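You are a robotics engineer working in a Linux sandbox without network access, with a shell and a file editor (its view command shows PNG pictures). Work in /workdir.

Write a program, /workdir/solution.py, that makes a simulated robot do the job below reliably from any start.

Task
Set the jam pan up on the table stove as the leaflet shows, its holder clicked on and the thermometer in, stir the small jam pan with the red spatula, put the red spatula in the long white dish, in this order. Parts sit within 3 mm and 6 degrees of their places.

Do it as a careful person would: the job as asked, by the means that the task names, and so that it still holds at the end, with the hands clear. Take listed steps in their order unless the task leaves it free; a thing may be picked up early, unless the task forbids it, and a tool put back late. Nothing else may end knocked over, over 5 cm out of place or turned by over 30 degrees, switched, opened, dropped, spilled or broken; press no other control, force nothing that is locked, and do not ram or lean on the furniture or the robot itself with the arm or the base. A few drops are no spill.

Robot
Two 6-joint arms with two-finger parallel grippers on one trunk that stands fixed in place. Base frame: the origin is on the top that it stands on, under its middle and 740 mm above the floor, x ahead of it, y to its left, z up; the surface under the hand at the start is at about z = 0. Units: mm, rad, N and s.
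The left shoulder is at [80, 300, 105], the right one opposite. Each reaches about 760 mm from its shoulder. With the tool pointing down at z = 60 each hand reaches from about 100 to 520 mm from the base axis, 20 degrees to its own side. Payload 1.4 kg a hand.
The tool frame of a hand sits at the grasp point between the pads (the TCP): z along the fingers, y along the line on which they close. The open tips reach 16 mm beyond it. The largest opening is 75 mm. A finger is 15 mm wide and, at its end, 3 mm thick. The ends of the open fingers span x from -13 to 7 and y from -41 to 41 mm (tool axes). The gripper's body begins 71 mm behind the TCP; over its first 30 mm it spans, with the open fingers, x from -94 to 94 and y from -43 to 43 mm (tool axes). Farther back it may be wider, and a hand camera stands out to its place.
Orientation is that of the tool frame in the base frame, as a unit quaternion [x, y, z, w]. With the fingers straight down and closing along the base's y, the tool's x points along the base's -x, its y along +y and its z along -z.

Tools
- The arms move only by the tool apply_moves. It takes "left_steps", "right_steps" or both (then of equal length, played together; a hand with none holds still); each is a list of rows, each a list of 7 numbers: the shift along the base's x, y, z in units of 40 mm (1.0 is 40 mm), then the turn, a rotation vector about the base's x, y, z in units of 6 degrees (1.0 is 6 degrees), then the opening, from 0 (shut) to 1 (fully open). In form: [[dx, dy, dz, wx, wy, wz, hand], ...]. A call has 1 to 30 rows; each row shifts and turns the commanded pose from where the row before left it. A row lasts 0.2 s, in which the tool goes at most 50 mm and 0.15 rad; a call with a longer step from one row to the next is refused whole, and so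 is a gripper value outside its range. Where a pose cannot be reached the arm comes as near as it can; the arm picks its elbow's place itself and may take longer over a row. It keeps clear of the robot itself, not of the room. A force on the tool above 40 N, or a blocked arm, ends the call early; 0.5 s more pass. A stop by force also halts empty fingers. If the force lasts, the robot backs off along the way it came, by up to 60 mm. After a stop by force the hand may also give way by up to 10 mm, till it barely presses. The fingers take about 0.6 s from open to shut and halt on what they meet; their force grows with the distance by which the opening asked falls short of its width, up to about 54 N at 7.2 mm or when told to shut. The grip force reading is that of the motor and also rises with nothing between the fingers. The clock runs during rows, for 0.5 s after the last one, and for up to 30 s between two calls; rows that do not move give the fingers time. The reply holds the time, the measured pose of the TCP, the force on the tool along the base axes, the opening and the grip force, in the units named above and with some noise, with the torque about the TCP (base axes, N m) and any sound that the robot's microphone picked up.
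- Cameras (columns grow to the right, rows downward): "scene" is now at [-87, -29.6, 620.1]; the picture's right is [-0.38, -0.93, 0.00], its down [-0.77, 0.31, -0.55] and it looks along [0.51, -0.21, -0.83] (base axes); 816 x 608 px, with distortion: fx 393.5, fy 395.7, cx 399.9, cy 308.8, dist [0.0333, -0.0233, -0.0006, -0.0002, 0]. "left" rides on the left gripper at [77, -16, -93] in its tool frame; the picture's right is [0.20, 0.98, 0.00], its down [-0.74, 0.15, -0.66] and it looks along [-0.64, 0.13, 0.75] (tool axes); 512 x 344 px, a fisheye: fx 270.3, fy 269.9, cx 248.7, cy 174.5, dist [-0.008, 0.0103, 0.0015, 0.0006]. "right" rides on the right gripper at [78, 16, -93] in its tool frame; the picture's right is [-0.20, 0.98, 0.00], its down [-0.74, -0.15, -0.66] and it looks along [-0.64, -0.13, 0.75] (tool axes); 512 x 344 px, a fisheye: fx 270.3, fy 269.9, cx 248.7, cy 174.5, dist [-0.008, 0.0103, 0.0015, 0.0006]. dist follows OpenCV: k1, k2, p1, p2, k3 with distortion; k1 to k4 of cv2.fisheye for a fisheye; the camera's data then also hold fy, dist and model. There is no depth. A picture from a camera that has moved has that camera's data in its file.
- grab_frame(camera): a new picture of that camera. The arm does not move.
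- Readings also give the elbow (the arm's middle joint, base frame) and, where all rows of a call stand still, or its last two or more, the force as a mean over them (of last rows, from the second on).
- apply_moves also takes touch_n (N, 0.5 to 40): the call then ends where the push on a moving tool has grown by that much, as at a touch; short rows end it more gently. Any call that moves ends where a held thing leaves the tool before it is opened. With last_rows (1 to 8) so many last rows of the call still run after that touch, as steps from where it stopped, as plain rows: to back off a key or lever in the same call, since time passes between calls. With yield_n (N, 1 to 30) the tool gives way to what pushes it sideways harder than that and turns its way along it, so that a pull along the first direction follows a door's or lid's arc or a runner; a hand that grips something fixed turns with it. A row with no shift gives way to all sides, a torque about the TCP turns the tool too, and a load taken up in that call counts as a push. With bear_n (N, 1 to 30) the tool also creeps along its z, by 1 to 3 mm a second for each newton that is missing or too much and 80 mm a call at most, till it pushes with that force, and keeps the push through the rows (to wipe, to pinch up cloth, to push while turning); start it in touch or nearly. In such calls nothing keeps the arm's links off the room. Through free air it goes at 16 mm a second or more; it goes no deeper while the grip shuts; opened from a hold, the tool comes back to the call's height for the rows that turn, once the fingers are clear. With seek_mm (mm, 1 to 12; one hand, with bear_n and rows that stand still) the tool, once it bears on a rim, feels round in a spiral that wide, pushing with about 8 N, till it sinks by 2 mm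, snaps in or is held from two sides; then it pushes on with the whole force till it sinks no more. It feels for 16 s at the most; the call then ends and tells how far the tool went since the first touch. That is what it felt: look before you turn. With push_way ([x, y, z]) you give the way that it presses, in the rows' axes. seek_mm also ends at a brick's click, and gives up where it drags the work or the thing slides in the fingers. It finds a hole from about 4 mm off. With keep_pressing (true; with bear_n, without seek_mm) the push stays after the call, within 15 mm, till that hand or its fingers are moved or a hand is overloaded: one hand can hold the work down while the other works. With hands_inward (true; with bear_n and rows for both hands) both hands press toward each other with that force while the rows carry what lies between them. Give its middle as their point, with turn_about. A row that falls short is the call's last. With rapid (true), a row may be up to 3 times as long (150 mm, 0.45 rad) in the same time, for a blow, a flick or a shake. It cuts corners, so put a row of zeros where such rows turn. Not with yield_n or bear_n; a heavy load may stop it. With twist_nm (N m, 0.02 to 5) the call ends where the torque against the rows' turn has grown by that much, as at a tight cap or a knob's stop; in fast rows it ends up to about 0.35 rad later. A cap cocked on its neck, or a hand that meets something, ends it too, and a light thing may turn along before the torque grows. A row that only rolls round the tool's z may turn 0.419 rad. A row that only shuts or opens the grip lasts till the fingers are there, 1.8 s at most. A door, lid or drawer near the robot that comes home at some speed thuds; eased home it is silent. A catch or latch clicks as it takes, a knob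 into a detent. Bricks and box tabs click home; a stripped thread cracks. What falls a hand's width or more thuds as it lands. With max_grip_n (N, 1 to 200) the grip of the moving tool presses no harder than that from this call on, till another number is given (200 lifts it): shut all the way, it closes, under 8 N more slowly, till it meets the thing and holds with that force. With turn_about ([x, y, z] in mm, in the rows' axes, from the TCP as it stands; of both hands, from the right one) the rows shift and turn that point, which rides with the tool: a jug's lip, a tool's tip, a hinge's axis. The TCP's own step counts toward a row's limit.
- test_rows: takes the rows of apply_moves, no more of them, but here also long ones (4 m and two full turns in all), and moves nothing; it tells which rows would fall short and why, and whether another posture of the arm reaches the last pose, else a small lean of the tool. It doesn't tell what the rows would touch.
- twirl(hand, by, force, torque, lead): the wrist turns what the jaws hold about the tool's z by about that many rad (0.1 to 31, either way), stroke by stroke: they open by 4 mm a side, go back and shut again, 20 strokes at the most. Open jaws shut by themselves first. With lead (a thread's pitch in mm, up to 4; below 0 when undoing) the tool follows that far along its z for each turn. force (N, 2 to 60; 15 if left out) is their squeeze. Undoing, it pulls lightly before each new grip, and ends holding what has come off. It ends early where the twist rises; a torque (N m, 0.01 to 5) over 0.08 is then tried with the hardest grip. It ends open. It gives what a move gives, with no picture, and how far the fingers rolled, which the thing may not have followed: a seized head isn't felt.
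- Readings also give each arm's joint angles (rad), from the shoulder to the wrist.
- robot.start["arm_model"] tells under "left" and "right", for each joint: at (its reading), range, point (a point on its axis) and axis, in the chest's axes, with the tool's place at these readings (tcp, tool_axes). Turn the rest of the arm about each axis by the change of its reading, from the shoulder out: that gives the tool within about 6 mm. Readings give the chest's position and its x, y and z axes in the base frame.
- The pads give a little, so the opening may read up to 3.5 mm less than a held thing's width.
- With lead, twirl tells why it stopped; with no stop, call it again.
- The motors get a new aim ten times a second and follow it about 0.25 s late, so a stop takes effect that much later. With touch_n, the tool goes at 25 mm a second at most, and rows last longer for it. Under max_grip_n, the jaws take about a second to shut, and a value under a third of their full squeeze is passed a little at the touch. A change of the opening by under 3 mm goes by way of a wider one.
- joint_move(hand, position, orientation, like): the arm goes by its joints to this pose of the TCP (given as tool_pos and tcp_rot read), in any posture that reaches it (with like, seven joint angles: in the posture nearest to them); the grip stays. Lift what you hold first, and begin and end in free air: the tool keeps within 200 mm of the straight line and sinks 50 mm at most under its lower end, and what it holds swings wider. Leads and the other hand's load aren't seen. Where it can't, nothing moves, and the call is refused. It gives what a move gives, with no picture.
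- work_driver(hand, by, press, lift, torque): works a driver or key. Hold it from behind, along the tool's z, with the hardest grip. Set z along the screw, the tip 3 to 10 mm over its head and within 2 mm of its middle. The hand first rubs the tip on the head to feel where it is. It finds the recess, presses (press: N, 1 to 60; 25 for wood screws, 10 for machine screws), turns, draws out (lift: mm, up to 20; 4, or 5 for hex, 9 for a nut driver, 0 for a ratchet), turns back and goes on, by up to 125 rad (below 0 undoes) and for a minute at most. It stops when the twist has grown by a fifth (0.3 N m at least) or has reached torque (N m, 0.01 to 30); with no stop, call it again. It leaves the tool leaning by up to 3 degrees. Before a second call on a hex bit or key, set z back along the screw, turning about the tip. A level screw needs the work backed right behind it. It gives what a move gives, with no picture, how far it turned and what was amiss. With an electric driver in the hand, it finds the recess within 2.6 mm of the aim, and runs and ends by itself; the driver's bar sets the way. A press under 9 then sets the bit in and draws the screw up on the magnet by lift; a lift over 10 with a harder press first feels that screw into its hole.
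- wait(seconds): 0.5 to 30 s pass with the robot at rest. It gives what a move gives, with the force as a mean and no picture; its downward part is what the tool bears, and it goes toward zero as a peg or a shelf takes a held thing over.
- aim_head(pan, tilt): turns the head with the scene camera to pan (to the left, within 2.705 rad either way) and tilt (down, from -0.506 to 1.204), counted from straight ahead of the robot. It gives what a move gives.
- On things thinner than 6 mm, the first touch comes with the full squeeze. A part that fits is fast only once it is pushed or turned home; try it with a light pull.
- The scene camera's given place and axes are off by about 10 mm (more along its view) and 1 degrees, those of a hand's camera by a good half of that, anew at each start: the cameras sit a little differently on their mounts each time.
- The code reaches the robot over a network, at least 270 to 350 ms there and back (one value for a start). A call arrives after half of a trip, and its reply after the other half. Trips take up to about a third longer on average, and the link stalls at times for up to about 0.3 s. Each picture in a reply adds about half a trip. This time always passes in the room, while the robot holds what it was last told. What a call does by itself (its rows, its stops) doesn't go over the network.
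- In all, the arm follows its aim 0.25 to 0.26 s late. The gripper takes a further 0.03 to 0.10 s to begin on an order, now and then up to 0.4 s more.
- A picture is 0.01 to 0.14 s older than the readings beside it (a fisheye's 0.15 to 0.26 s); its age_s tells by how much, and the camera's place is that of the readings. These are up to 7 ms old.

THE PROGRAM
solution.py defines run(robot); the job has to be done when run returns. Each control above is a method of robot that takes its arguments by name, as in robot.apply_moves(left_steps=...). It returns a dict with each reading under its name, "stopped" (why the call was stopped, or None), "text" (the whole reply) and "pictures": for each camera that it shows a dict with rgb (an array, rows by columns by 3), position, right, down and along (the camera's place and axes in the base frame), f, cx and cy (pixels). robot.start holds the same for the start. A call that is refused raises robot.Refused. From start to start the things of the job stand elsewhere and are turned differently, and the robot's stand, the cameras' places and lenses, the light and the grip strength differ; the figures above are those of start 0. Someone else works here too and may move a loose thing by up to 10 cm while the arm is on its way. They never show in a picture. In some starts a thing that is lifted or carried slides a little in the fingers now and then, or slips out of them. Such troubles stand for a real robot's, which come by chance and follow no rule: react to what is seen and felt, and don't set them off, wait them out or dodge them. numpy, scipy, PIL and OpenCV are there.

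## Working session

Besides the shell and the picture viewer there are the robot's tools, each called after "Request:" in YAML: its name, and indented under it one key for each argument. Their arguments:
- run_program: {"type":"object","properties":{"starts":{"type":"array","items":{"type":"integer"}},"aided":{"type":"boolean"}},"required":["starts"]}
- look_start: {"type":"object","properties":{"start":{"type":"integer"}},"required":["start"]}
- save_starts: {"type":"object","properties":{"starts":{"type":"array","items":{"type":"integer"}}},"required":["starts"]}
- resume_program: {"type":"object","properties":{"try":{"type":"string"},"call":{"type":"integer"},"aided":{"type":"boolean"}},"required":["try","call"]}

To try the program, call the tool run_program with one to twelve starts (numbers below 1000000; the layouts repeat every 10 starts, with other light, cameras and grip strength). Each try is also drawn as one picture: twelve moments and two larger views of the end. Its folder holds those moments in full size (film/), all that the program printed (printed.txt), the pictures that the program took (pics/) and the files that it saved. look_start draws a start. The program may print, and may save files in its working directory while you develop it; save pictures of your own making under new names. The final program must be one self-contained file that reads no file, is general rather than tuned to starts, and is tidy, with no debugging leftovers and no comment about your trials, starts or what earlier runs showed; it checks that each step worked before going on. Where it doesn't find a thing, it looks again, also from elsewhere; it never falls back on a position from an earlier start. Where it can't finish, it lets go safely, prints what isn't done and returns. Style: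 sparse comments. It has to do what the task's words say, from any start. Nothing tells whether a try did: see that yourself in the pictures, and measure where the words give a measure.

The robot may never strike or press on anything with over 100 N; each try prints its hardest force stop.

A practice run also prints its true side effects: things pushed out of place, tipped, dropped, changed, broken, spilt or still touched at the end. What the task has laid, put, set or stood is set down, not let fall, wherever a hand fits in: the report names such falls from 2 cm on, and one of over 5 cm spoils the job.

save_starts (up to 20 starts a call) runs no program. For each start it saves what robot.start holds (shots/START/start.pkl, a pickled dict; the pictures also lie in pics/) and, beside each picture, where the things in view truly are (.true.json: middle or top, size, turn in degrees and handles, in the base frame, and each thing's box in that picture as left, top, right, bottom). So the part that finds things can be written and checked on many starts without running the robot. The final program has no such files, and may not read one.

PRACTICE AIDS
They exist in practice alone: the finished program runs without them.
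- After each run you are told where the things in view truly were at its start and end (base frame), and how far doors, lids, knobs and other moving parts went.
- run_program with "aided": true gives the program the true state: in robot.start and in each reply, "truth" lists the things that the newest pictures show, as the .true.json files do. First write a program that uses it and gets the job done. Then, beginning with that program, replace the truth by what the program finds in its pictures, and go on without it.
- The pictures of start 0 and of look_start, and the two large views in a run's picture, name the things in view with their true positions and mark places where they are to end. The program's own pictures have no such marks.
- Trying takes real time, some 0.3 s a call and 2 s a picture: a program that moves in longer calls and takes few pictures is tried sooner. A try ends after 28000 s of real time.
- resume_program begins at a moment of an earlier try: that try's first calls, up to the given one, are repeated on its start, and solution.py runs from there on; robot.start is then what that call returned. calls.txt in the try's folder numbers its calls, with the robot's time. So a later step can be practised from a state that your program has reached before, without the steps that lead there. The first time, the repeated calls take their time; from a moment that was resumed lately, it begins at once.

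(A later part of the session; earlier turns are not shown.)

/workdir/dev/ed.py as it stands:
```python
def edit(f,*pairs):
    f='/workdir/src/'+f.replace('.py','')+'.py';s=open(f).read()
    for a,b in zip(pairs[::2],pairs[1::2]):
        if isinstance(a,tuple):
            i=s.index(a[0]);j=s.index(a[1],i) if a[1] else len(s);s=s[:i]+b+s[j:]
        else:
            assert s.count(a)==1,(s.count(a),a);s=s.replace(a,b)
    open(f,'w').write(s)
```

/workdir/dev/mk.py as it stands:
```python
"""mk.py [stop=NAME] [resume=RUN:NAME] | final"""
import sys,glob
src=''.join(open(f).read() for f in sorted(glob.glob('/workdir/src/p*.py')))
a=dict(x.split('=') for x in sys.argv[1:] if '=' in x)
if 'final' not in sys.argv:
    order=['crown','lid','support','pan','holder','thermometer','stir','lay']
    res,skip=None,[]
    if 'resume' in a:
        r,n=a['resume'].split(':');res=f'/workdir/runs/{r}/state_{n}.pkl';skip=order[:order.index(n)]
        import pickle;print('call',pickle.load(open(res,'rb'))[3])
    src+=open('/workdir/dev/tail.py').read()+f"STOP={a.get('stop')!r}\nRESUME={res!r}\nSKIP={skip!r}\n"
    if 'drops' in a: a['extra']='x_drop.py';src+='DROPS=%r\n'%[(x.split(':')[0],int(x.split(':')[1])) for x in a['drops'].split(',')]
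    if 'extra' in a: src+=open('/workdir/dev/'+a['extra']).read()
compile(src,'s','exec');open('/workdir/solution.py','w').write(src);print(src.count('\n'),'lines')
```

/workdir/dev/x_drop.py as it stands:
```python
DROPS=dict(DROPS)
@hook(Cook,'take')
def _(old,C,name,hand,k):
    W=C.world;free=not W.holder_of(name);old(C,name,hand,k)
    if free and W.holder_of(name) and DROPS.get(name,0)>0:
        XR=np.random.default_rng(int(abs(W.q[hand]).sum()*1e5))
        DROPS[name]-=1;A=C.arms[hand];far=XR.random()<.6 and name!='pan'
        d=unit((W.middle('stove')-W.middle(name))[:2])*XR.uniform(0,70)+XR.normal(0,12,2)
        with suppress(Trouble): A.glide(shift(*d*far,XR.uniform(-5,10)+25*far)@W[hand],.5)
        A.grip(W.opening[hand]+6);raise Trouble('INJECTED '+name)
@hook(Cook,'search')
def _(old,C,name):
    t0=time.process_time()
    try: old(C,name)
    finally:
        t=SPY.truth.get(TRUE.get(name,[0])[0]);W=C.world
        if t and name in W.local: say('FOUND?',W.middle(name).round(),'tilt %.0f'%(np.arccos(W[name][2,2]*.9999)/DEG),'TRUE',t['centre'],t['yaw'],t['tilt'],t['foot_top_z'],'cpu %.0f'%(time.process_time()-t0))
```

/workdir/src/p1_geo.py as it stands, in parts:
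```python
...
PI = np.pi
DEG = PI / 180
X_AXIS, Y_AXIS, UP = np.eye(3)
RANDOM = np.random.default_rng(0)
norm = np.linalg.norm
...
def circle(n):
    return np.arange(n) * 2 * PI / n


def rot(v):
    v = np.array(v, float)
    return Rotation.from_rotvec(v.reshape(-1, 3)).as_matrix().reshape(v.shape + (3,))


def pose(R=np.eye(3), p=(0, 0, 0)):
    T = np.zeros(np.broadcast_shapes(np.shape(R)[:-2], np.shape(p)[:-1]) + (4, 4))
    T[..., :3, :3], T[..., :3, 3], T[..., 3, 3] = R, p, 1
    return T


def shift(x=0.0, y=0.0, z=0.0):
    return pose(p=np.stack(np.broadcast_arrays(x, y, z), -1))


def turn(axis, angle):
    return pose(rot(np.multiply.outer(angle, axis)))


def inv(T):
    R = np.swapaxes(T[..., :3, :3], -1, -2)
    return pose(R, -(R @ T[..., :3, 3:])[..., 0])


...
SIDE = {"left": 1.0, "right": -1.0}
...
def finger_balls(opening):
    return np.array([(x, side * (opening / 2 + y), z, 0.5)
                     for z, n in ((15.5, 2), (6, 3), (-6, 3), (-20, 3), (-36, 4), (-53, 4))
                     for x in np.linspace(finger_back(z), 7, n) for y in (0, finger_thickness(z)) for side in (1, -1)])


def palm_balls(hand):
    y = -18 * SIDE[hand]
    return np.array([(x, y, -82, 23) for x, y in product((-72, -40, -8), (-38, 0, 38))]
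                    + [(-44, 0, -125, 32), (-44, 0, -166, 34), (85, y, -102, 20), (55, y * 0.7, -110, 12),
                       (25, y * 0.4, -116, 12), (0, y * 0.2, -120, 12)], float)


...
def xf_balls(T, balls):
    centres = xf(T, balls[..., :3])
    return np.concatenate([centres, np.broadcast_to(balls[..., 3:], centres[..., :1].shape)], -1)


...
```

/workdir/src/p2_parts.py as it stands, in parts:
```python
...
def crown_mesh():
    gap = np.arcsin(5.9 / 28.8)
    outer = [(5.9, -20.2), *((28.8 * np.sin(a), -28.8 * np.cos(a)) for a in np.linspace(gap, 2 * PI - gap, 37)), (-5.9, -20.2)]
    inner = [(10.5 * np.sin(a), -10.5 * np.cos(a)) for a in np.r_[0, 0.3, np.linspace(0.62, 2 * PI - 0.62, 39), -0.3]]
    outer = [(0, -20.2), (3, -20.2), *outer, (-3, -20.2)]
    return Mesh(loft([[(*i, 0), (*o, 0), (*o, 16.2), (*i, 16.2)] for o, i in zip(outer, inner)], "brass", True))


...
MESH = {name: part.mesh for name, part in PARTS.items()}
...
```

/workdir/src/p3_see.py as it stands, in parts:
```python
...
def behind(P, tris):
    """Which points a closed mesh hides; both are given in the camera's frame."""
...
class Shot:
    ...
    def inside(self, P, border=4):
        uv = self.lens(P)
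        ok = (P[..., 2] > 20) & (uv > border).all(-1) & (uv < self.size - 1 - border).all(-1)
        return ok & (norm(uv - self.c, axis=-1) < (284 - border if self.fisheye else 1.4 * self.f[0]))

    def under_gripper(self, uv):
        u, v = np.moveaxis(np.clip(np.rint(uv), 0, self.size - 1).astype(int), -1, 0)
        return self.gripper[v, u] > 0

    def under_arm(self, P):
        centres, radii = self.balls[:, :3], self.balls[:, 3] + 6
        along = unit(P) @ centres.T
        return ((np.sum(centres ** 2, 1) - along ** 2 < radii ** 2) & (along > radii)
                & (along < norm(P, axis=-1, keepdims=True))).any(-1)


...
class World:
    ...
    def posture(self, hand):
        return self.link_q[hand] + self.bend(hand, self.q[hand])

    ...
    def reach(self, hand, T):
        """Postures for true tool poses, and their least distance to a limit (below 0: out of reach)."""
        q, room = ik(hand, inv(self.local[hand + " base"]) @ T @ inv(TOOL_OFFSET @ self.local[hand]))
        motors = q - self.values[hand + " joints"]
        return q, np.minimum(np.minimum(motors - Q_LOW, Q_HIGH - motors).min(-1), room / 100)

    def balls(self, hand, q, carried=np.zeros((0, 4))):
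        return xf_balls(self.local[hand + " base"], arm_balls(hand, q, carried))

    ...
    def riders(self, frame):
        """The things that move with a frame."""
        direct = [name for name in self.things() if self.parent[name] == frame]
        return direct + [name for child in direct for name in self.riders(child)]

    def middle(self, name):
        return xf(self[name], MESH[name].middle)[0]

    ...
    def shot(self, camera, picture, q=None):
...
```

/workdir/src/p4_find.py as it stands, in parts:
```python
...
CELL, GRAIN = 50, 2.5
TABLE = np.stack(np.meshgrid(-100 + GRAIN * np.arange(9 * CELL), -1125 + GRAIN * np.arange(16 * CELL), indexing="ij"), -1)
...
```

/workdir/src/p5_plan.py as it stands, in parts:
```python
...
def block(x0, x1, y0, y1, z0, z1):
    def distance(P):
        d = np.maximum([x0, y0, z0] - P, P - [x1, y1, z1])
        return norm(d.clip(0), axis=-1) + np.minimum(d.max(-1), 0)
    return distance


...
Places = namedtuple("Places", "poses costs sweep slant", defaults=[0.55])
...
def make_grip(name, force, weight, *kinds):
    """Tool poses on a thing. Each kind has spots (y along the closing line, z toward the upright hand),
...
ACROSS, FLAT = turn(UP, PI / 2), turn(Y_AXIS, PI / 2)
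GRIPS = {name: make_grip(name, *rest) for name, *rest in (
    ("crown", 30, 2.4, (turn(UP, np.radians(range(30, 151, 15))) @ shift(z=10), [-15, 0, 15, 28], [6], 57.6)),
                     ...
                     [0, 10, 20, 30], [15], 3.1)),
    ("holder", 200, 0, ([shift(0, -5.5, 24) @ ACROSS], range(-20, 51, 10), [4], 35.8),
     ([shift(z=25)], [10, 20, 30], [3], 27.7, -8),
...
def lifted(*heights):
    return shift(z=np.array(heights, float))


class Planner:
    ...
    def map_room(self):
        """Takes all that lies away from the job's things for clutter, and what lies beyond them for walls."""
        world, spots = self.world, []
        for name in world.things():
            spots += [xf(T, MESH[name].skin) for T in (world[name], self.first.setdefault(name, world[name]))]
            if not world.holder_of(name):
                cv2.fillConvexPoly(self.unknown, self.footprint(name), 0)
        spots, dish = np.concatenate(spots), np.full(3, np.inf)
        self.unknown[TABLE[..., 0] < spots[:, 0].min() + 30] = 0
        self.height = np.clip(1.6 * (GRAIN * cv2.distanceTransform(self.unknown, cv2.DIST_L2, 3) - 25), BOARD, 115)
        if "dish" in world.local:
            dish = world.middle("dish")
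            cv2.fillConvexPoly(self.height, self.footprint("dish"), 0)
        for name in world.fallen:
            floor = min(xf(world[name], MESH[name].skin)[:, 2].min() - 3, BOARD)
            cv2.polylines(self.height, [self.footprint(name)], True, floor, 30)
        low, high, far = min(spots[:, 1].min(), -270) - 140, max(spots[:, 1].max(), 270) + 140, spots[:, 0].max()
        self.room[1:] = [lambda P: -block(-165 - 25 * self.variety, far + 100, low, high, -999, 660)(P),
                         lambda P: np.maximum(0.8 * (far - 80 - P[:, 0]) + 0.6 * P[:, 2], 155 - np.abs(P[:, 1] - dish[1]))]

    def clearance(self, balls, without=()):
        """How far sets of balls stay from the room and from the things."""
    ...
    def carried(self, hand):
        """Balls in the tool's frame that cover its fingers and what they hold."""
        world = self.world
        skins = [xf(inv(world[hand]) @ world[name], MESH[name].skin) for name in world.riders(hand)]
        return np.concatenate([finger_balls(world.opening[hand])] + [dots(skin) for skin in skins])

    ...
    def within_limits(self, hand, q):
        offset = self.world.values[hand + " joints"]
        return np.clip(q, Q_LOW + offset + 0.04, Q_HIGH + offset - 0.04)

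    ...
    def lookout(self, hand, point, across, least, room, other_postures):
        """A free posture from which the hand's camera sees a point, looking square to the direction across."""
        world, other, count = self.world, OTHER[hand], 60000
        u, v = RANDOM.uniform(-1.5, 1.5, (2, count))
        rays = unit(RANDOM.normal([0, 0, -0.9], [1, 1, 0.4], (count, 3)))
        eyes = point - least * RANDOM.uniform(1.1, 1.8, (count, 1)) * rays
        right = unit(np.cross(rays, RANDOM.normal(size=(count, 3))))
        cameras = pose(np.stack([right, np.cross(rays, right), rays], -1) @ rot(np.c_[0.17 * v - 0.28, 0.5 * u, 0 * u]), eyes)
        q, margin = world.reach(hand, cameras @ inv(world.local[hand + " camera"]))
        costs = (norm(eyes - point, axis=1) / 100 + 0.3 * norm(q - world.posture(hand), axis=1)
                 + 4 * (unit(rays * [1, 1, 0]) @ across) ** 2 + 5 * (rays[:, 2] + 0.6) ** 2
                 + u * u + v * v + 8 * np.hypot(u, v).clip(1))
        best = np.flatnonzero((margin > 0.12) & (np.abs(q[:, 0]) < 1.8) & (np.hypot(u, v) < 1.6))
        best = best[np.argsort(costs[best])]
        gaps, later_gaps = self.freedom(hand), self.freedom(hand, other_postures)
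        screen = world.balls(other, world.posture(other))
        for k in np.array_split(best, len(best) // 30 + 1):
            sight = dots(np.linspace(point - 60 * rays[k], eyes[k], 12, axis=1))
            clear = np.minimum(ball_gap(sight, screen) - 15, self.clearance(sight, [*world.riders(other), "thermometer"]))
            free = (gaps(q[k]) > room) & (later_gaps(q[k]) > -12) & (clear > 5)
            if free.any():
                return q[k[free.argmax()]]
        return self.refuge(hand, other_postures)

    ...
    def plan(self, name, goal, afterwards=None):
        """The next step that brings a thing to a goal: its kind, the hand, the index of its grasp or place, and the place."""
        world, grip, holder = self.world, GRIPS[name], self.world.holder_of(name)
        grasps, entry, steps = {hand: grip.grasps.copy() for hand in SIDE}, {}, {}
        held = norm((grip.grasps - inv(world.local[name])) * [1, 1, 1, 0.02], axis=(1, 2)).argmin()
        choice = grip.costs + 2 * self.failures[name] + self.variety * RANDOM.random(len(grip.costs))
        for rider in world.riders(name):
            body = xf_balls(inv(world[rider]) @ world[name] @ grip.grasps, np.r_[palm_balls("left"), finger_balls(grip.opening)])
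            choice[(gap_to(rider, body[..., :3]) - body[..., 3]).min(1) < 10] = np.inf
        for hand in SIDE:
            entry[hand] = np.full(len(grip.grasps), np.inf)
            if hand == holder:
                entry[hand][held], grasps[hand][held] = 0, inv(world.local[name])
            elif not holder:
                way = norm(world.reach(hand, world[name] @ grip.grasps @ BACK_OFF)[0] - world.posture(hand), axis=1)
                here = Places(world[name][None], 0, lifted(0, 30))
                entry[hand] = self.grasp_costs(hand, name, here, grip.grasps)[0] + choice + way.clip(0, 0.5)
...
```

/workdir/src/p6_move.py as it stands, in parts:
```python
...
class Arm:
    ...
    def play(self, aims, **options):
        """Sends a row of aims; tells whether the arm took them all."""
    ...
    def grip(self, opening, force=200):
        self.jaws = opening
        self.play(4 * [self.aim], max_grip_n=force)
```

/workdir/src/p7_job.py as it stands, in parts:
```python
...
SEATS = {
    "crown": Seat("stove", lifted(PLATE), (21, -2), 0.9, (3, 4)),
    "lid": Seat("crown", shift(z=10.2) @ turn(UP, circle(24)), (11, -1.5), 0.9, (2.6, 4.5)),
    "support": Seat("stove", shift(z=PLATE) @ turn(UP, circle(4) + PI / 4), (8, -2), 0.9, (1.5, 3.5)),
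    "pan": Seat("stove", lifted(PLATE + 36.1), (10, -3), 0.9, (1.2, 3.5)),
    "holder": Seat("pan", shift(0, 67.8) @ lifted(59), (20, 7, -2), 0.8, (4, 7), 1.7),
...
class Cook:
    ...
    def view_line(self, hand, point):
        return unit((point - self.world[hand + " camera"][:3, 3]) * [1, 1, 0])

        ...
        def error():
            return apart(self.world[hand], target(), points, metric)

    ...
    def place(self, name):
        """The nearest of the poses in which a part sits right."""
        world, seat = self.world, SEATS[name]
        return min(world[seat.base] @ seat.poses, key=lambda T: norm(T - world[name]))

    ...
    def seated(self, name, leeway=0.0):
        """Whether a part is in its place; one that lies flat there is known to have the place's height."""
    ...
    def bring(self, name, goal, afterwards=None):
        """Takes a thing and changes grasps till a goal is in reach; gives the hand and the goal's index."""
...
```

```bash
cd /workdir/dev; cat > e.py <<'E'
from ed import edit
edit('p7_job','''        return norm(error[:2]) < (1.8 if name == "pan" else 2.5) + leeway and (name == "lid" or abs(error[5]) < 4 * DEG)
''','''        below = ("stove", "support") if name == "pan" else [seat.base]
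        aside = max(norm((world[name] - world[other])[:2, 3]) for other in below)
        return aside < (2.1 if name == "pan" else 2.5) + leeway and (name == "lid" or abs(error[5]) < 4 * DEG)
''',
'''        world, seat = self.world, SEATS[name]
        if not self.seated(name):
''','''        world, seat = self.world, SEATS[name]
        if name == "pan":
            seat = seat._replace(poses=shift(*world.local["support"][:2, 3] / 2) @ seat.poses)
        if not self.seated(name):
''','partial(cook.check_pan, 0.8)','partial(cook.check_pan, 0.5)')
E
python e.py; python mk.py final; awk 'length>120{print FILENAME":"FNR": "$0}' ../src/p*.py | sed 's/^...src.//'
```

```text
2020 lines
p2_parts.py:86:     body = [rounded(119.2 - inset, 119.2 - inset, 6 - inset, z) for inset, z in ((0, 10), (0, 49.4), (1.5, 52.9), (5, 54.4))]
p2_parts.py:97:     outer = [(5.9, -20.2), *((28.8 * np.sin(a), -28.8 * np.cos(a)) for a in np.linspace(gap, 2 * PI - gap, 37)), (-5.9, -20.2)]
p2_parts.py:153:         return [(6.97, side * inner, z), (6.9, side * outer, z), (back + 2, side * outer * 0.6, z), (back, side * inner, z)]
p3_see.py:23:     rgb = np.concatenate([cv2.blur(np.float32(picture["rgb"]), (3, 3))[::3, ::3].reshape(-1, 3) for picture in pictures])
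p3_see.py:197:         fit = Fit(T, information, score, outline.borders(), outline.count, outline.share, outline.cover, outline.P.mean(0))
p3_see.py:208:         names = ["scene camera", *MESH] + [h + part for h in SIDE for part in ("", " base", " joints", " sag", " camera")]
p4_find.py:4: TABLE = np.stack(np.meshgrid(-100 + GRAIN * np.arange(9 * CELL), -1125 + GRAIN * np.arange(16 * CELL), indexing="ij"), -1)
p4_find.py:118:     hidden = np.any([~shot.inside(Q), shot.under_arm(Q), shot.under_gripper(uv), *(behind(Q, tris) for tris in screens)], 0)
p5_plan.py:80:     ("pan", 200, 6.2, (turn(UP, np.radians([-38, 38, *range(135, 226, 15)])) @ shift(0, 76, 62) @ turn(X_AXIS, -2 * DEG),
p5_plan.py:129:                          lambda P: np.maximum(0.8 * (far - 80 - P[:, 0]) + 0.6 * P[:, 2], 155 - np.abs(P[:, 1] - dish[1]))]
p5_plan.py:152:         neighbour = np.concatenate(world.balls(other, np.array([world.posture(other), *other_postures]), self.carried(other)))
p5_plan.py:210:         q = self.within_limits(hand, np.radians(RANDOM.normal([-15, -25, 95, 70, 90, 0], [35, 18, 18, 15, 15, 20], (250, 6))))
p5_plan.py:221:         cameras = pose(np.stack([right, np.cross(rays, right), rays], -1) @ rot(np.c_[0.17 * v - 0.28, 0.5 * u, 0 * u]), eyes)
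p5_plan.py:232:             clear = np.minimum(ball_gap(sight, screen) - 15, self.clearance(sight, [*world.riders(other), "thermometer"]))
p5_plan.py:283:         """The next step that brings a thing to a goal: its kind, the hand, the index of its grasp or place, and the place."""
p5_plan.py:289:             body = xf_balls(inv(world[rider]) @ world[name] @ grip.grasps, np.r_[palm_balls("left"), finger_balls(grip.opening)])
p7_job.py:298:         doubtful = world[base][:3, 1] if name == "thermometer" else self.view_line(other if watched else hand, world.middle(name))
p7_job.py:301:             self.steer(hand, partial(target, rise), look, xf(world.local[name], foot), seat.aim, world[base][:3, :3] * seat.weights)
p7_job.py:310:             if name == "holder" and world.clicked or not blocked and norm(error[:2] - offset) < seat.play[0] * (1 + 0.2 * attempt):
p7_job.py:404:             hand, k = self.bring(name, lambda: Places(world[seat.base] @ seat.poses, 0, lifted(0, seat.heights[0] + 10)))
```

```bash
cd /workdir/dev; cat > e.py <<'E'
from ed import edit
edit('p2_parts',
'''6 - inset, z) for inset, z in''','''6 - inset, z)
            for inset, z in''',
'''    outer = [(5.9, -20.2), *((28.8 * np.sin(a), -28.8 * np.cos(a)) for a in np.linspace(gap, 2 * PI - gap, 37)), (-5.9, -20.2)]
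''','''    arc = [(28.8 * np.sin(a), -28.8 * np.cos(a)) for a in np.linspace(gap, 2 * PI - gap, 37)]
''','''(3, -20.2), *outer, (-3, -20.2)]''','''(3, -20.2), (5.9, -20.2), *arc, (-5.9, -20.2), (-3, -20.2)]''',
'''return [(6.97, side * inner, z), (6.9, side * outer, z), (back + 2, side * outer * 0.6, z), (back, side * inner, z)]''',
'''return [(x, side * y, z) for x, y in ((6.97, inner), (6.9, outer), (back + 2, outer * 0.6), (back, inner))]''')
edit('p3_see',
'''[::3, ::3].reshape(-1, 3) for picture in pictures])''','''[::3, ::3].reshape(-1, 3)
                          for picture in pictures])''',
'''outline.count, outline.share, outline.cover, outline.P.mean(0))''','''outline.count, outline.share, outline.cover,
                  outline.P.mean(0))''',
'''        names = ["scene camera", *MESH] + [h + part for h in SIDE for part in ("", " base", " joints", " sag", " camera")]
''','''        names = ["scene camera", *MESH]
        names += [hand + part for hand in SIDE for part in ("", " base", " joints", " sag", " camera")]
''')
edit('p4_find',
'''TABLE = np.stack(np.meshgrid(-100 + GRAIN * np.arange(9 * CELL), -1125 + GRAIN * np.arange(16 * CELL), indexing="ij"), -1)''',
'''TABLE = GRAIN * np.dstack(np.indices((9 * CELL, 16 * CELL))) - [100, 1125]''',
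'''    hidden = np.any([~shot.inside(Q), shot.under_arm(Q), shot.under_gripper(uv), *(behind(Q, tris) for tris in screens)], 0)
''','''    hidden = ~shot.inside(Q) | shot.under_arm(Q) | shot.under_gripper(uv)
    for tris in screens:
        hidden |= behind(Q, tris)
''')
edit('p5_plan',
('GRIPS = {name','    ("holder", 200'),'''BETWEEN_HANDLES = turn(UP, np.radians([-38, 38, *range(135, 226, 15)]))
GRIPS = {name: make_grip(name, *rest) for name, *rest in (
    ("crown", 30, 2.4, (turn(UP, np.radians(range(30, 151, 15))) @ shift(z=10), [-15, 0, 15, 28], [6], 57.6)),
    ("lid", 25, 0.9, (turn(UP, circle(12)[:6]) @ shift(z=12), [0, 14, 26], [3.5], 52.8)),
    ("support", 200, 2.6, (turn(UP, circle(4)) @ shift(54, 0, 32), [-15, 0, 15, 30], [13], 5.8)),
    ("pan", 200, 6.2, (BETWEEN_HANDLES @ shift(0, 76, 62) @ turn(X_AXIS, -2 * DEG), [0, 10, 20, 30], [15], 3.1)),
''',
'''        self.room[1:] = [lambda P: -block(-165 - 25 * self.variety, far + 100, low, high, -999, 660)(P),
                         lambda P: np.maximum(''','''        self.room[1:] = [
            lambda P: -block(-165 - 25 * self.variety, far + 100, low, high, -999, 660)(P),
            lambda P: np.maximum(''',
'''        neighbour = np.concatenate(world.balls(other, np.array([world.posture(other), *other_postures]), self.carried(other)))
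''','''        other_postures = np.array([world.posture(other), *other_postures])
        neighbour = np.concatenate(world.balls(other, other_postures, self.carried(other)))
''',
'''        q = self.within_limits(hand, np.radians(RANDOM.normal([-15, -25, 95, 70, 90, 0], [35, 18, 18, 15, 15, 20], (250, 6))))
''','''        q = self.within_limits(hand, DEG * RANDOM.normal([-15, -25, 95, 70, 90, 0], [35, 18, 18, 15, 15, 20], (250, 6)))
''',
'''        cameras = pose(np.stack([right, np.cross(rays, right), rays], -1) @ rot(np.c_[0.17 * v - 0.28, 0.5 * u, 0 * u]), eyes)
        q, margin = world.reach(hand, cameras @''','''        axes = np.stack([right, np.cross(rays, right), rays], -1) @ rot(np.c_[0.17 * v - 0.28, 0.5 * u, 0 * u])
        q, margin = world.reach(hand, pose(axes, eyes) @''',
'''        screen = world.balls(other, world.posture(other))
''','''        screen, sheer = world.balls(other, world.posture(other)), [*world.riders(other), "thermometer"]
''','''self.clearance(sight, [*world.riders(other), "thermometer"]))''','''self.clearance(sight, sheer))''',
'''"""The next step that brings a thing to a goal: its kind, the hand, the index of its grasp or place, and the place."""''',
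'''"""The next step toward a goal: its kind, the hand, the index of its grasp or place, and the place."""''',
'''        for rider in world.riders(name):
            body = xf_balls(inv(world[rider]) @ world[name] @ grip.grasps, np.r_[palm_balls("left"), finger_balls(grip.opening)])
''','''        gripper = np.r_[palm_balls("left"), finger_balls(grip.opening)]
        for rider in world.riders(name):
            body = xf_balls(inv(world[rider]) @ world[name] @ grip.grasps, gripper)
''')
edit('p7_job',
'''        doubtful = world[base][:3, 1] if name == "thermometer" else self.view_line(other if watched else hand, world.middle(name))
''','''        axes, eye = world[base][:3, :3], other if watched else hand
        doubtful = axes[:, 1] if name == "thermometer" else self.view_line(eye, world.middle(name))
''','seat.aim, world[base][:3, :3] * seat.weights)','seat.aim, axes * seat.weights)',
'''            if name == "holder" and world.clicked or not blocked and norm(error[:2] - offset) < seat.play[0] * (1 + 0.2 * attempt):
''','''            centred = norm(error[:2] - offset) < seat.play[0] * (1 + 0.2 * attempt)
            if centred and not blocked or name == "holder" and world.clicked:
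''',
'''            hand, k = self.bring(name, lambda: Places(world[seat.base] @ seat.poses, 0, lifted(0, seat.heights[0] + 10)))
''','''            sweep = lifted(0, seat.heights[0] + 10)
            hand, k = self.bring(name, lambda: Places(world[seat.base] @ seat.poses, 0, sweep))
''')
E
python e.py; sed -i 's/sheer/ignored/g' ../src/p5_plan.py; python mk.py; awk 'length>120{print FILENAME":"FNR": "$0}' ../src/p*.py; python -c "
from lib import *
print(TABLE.shape,TABLE[0,0],TABLE[1,2],[len(g.grasps) for g in GRIPS.values()])"
```

```text
2159 lines
(450, 800, 2) [ -100. -1125.] [  -97.5 -1120. ] [72, 36, 32, 72, 114, 394, 164]
```

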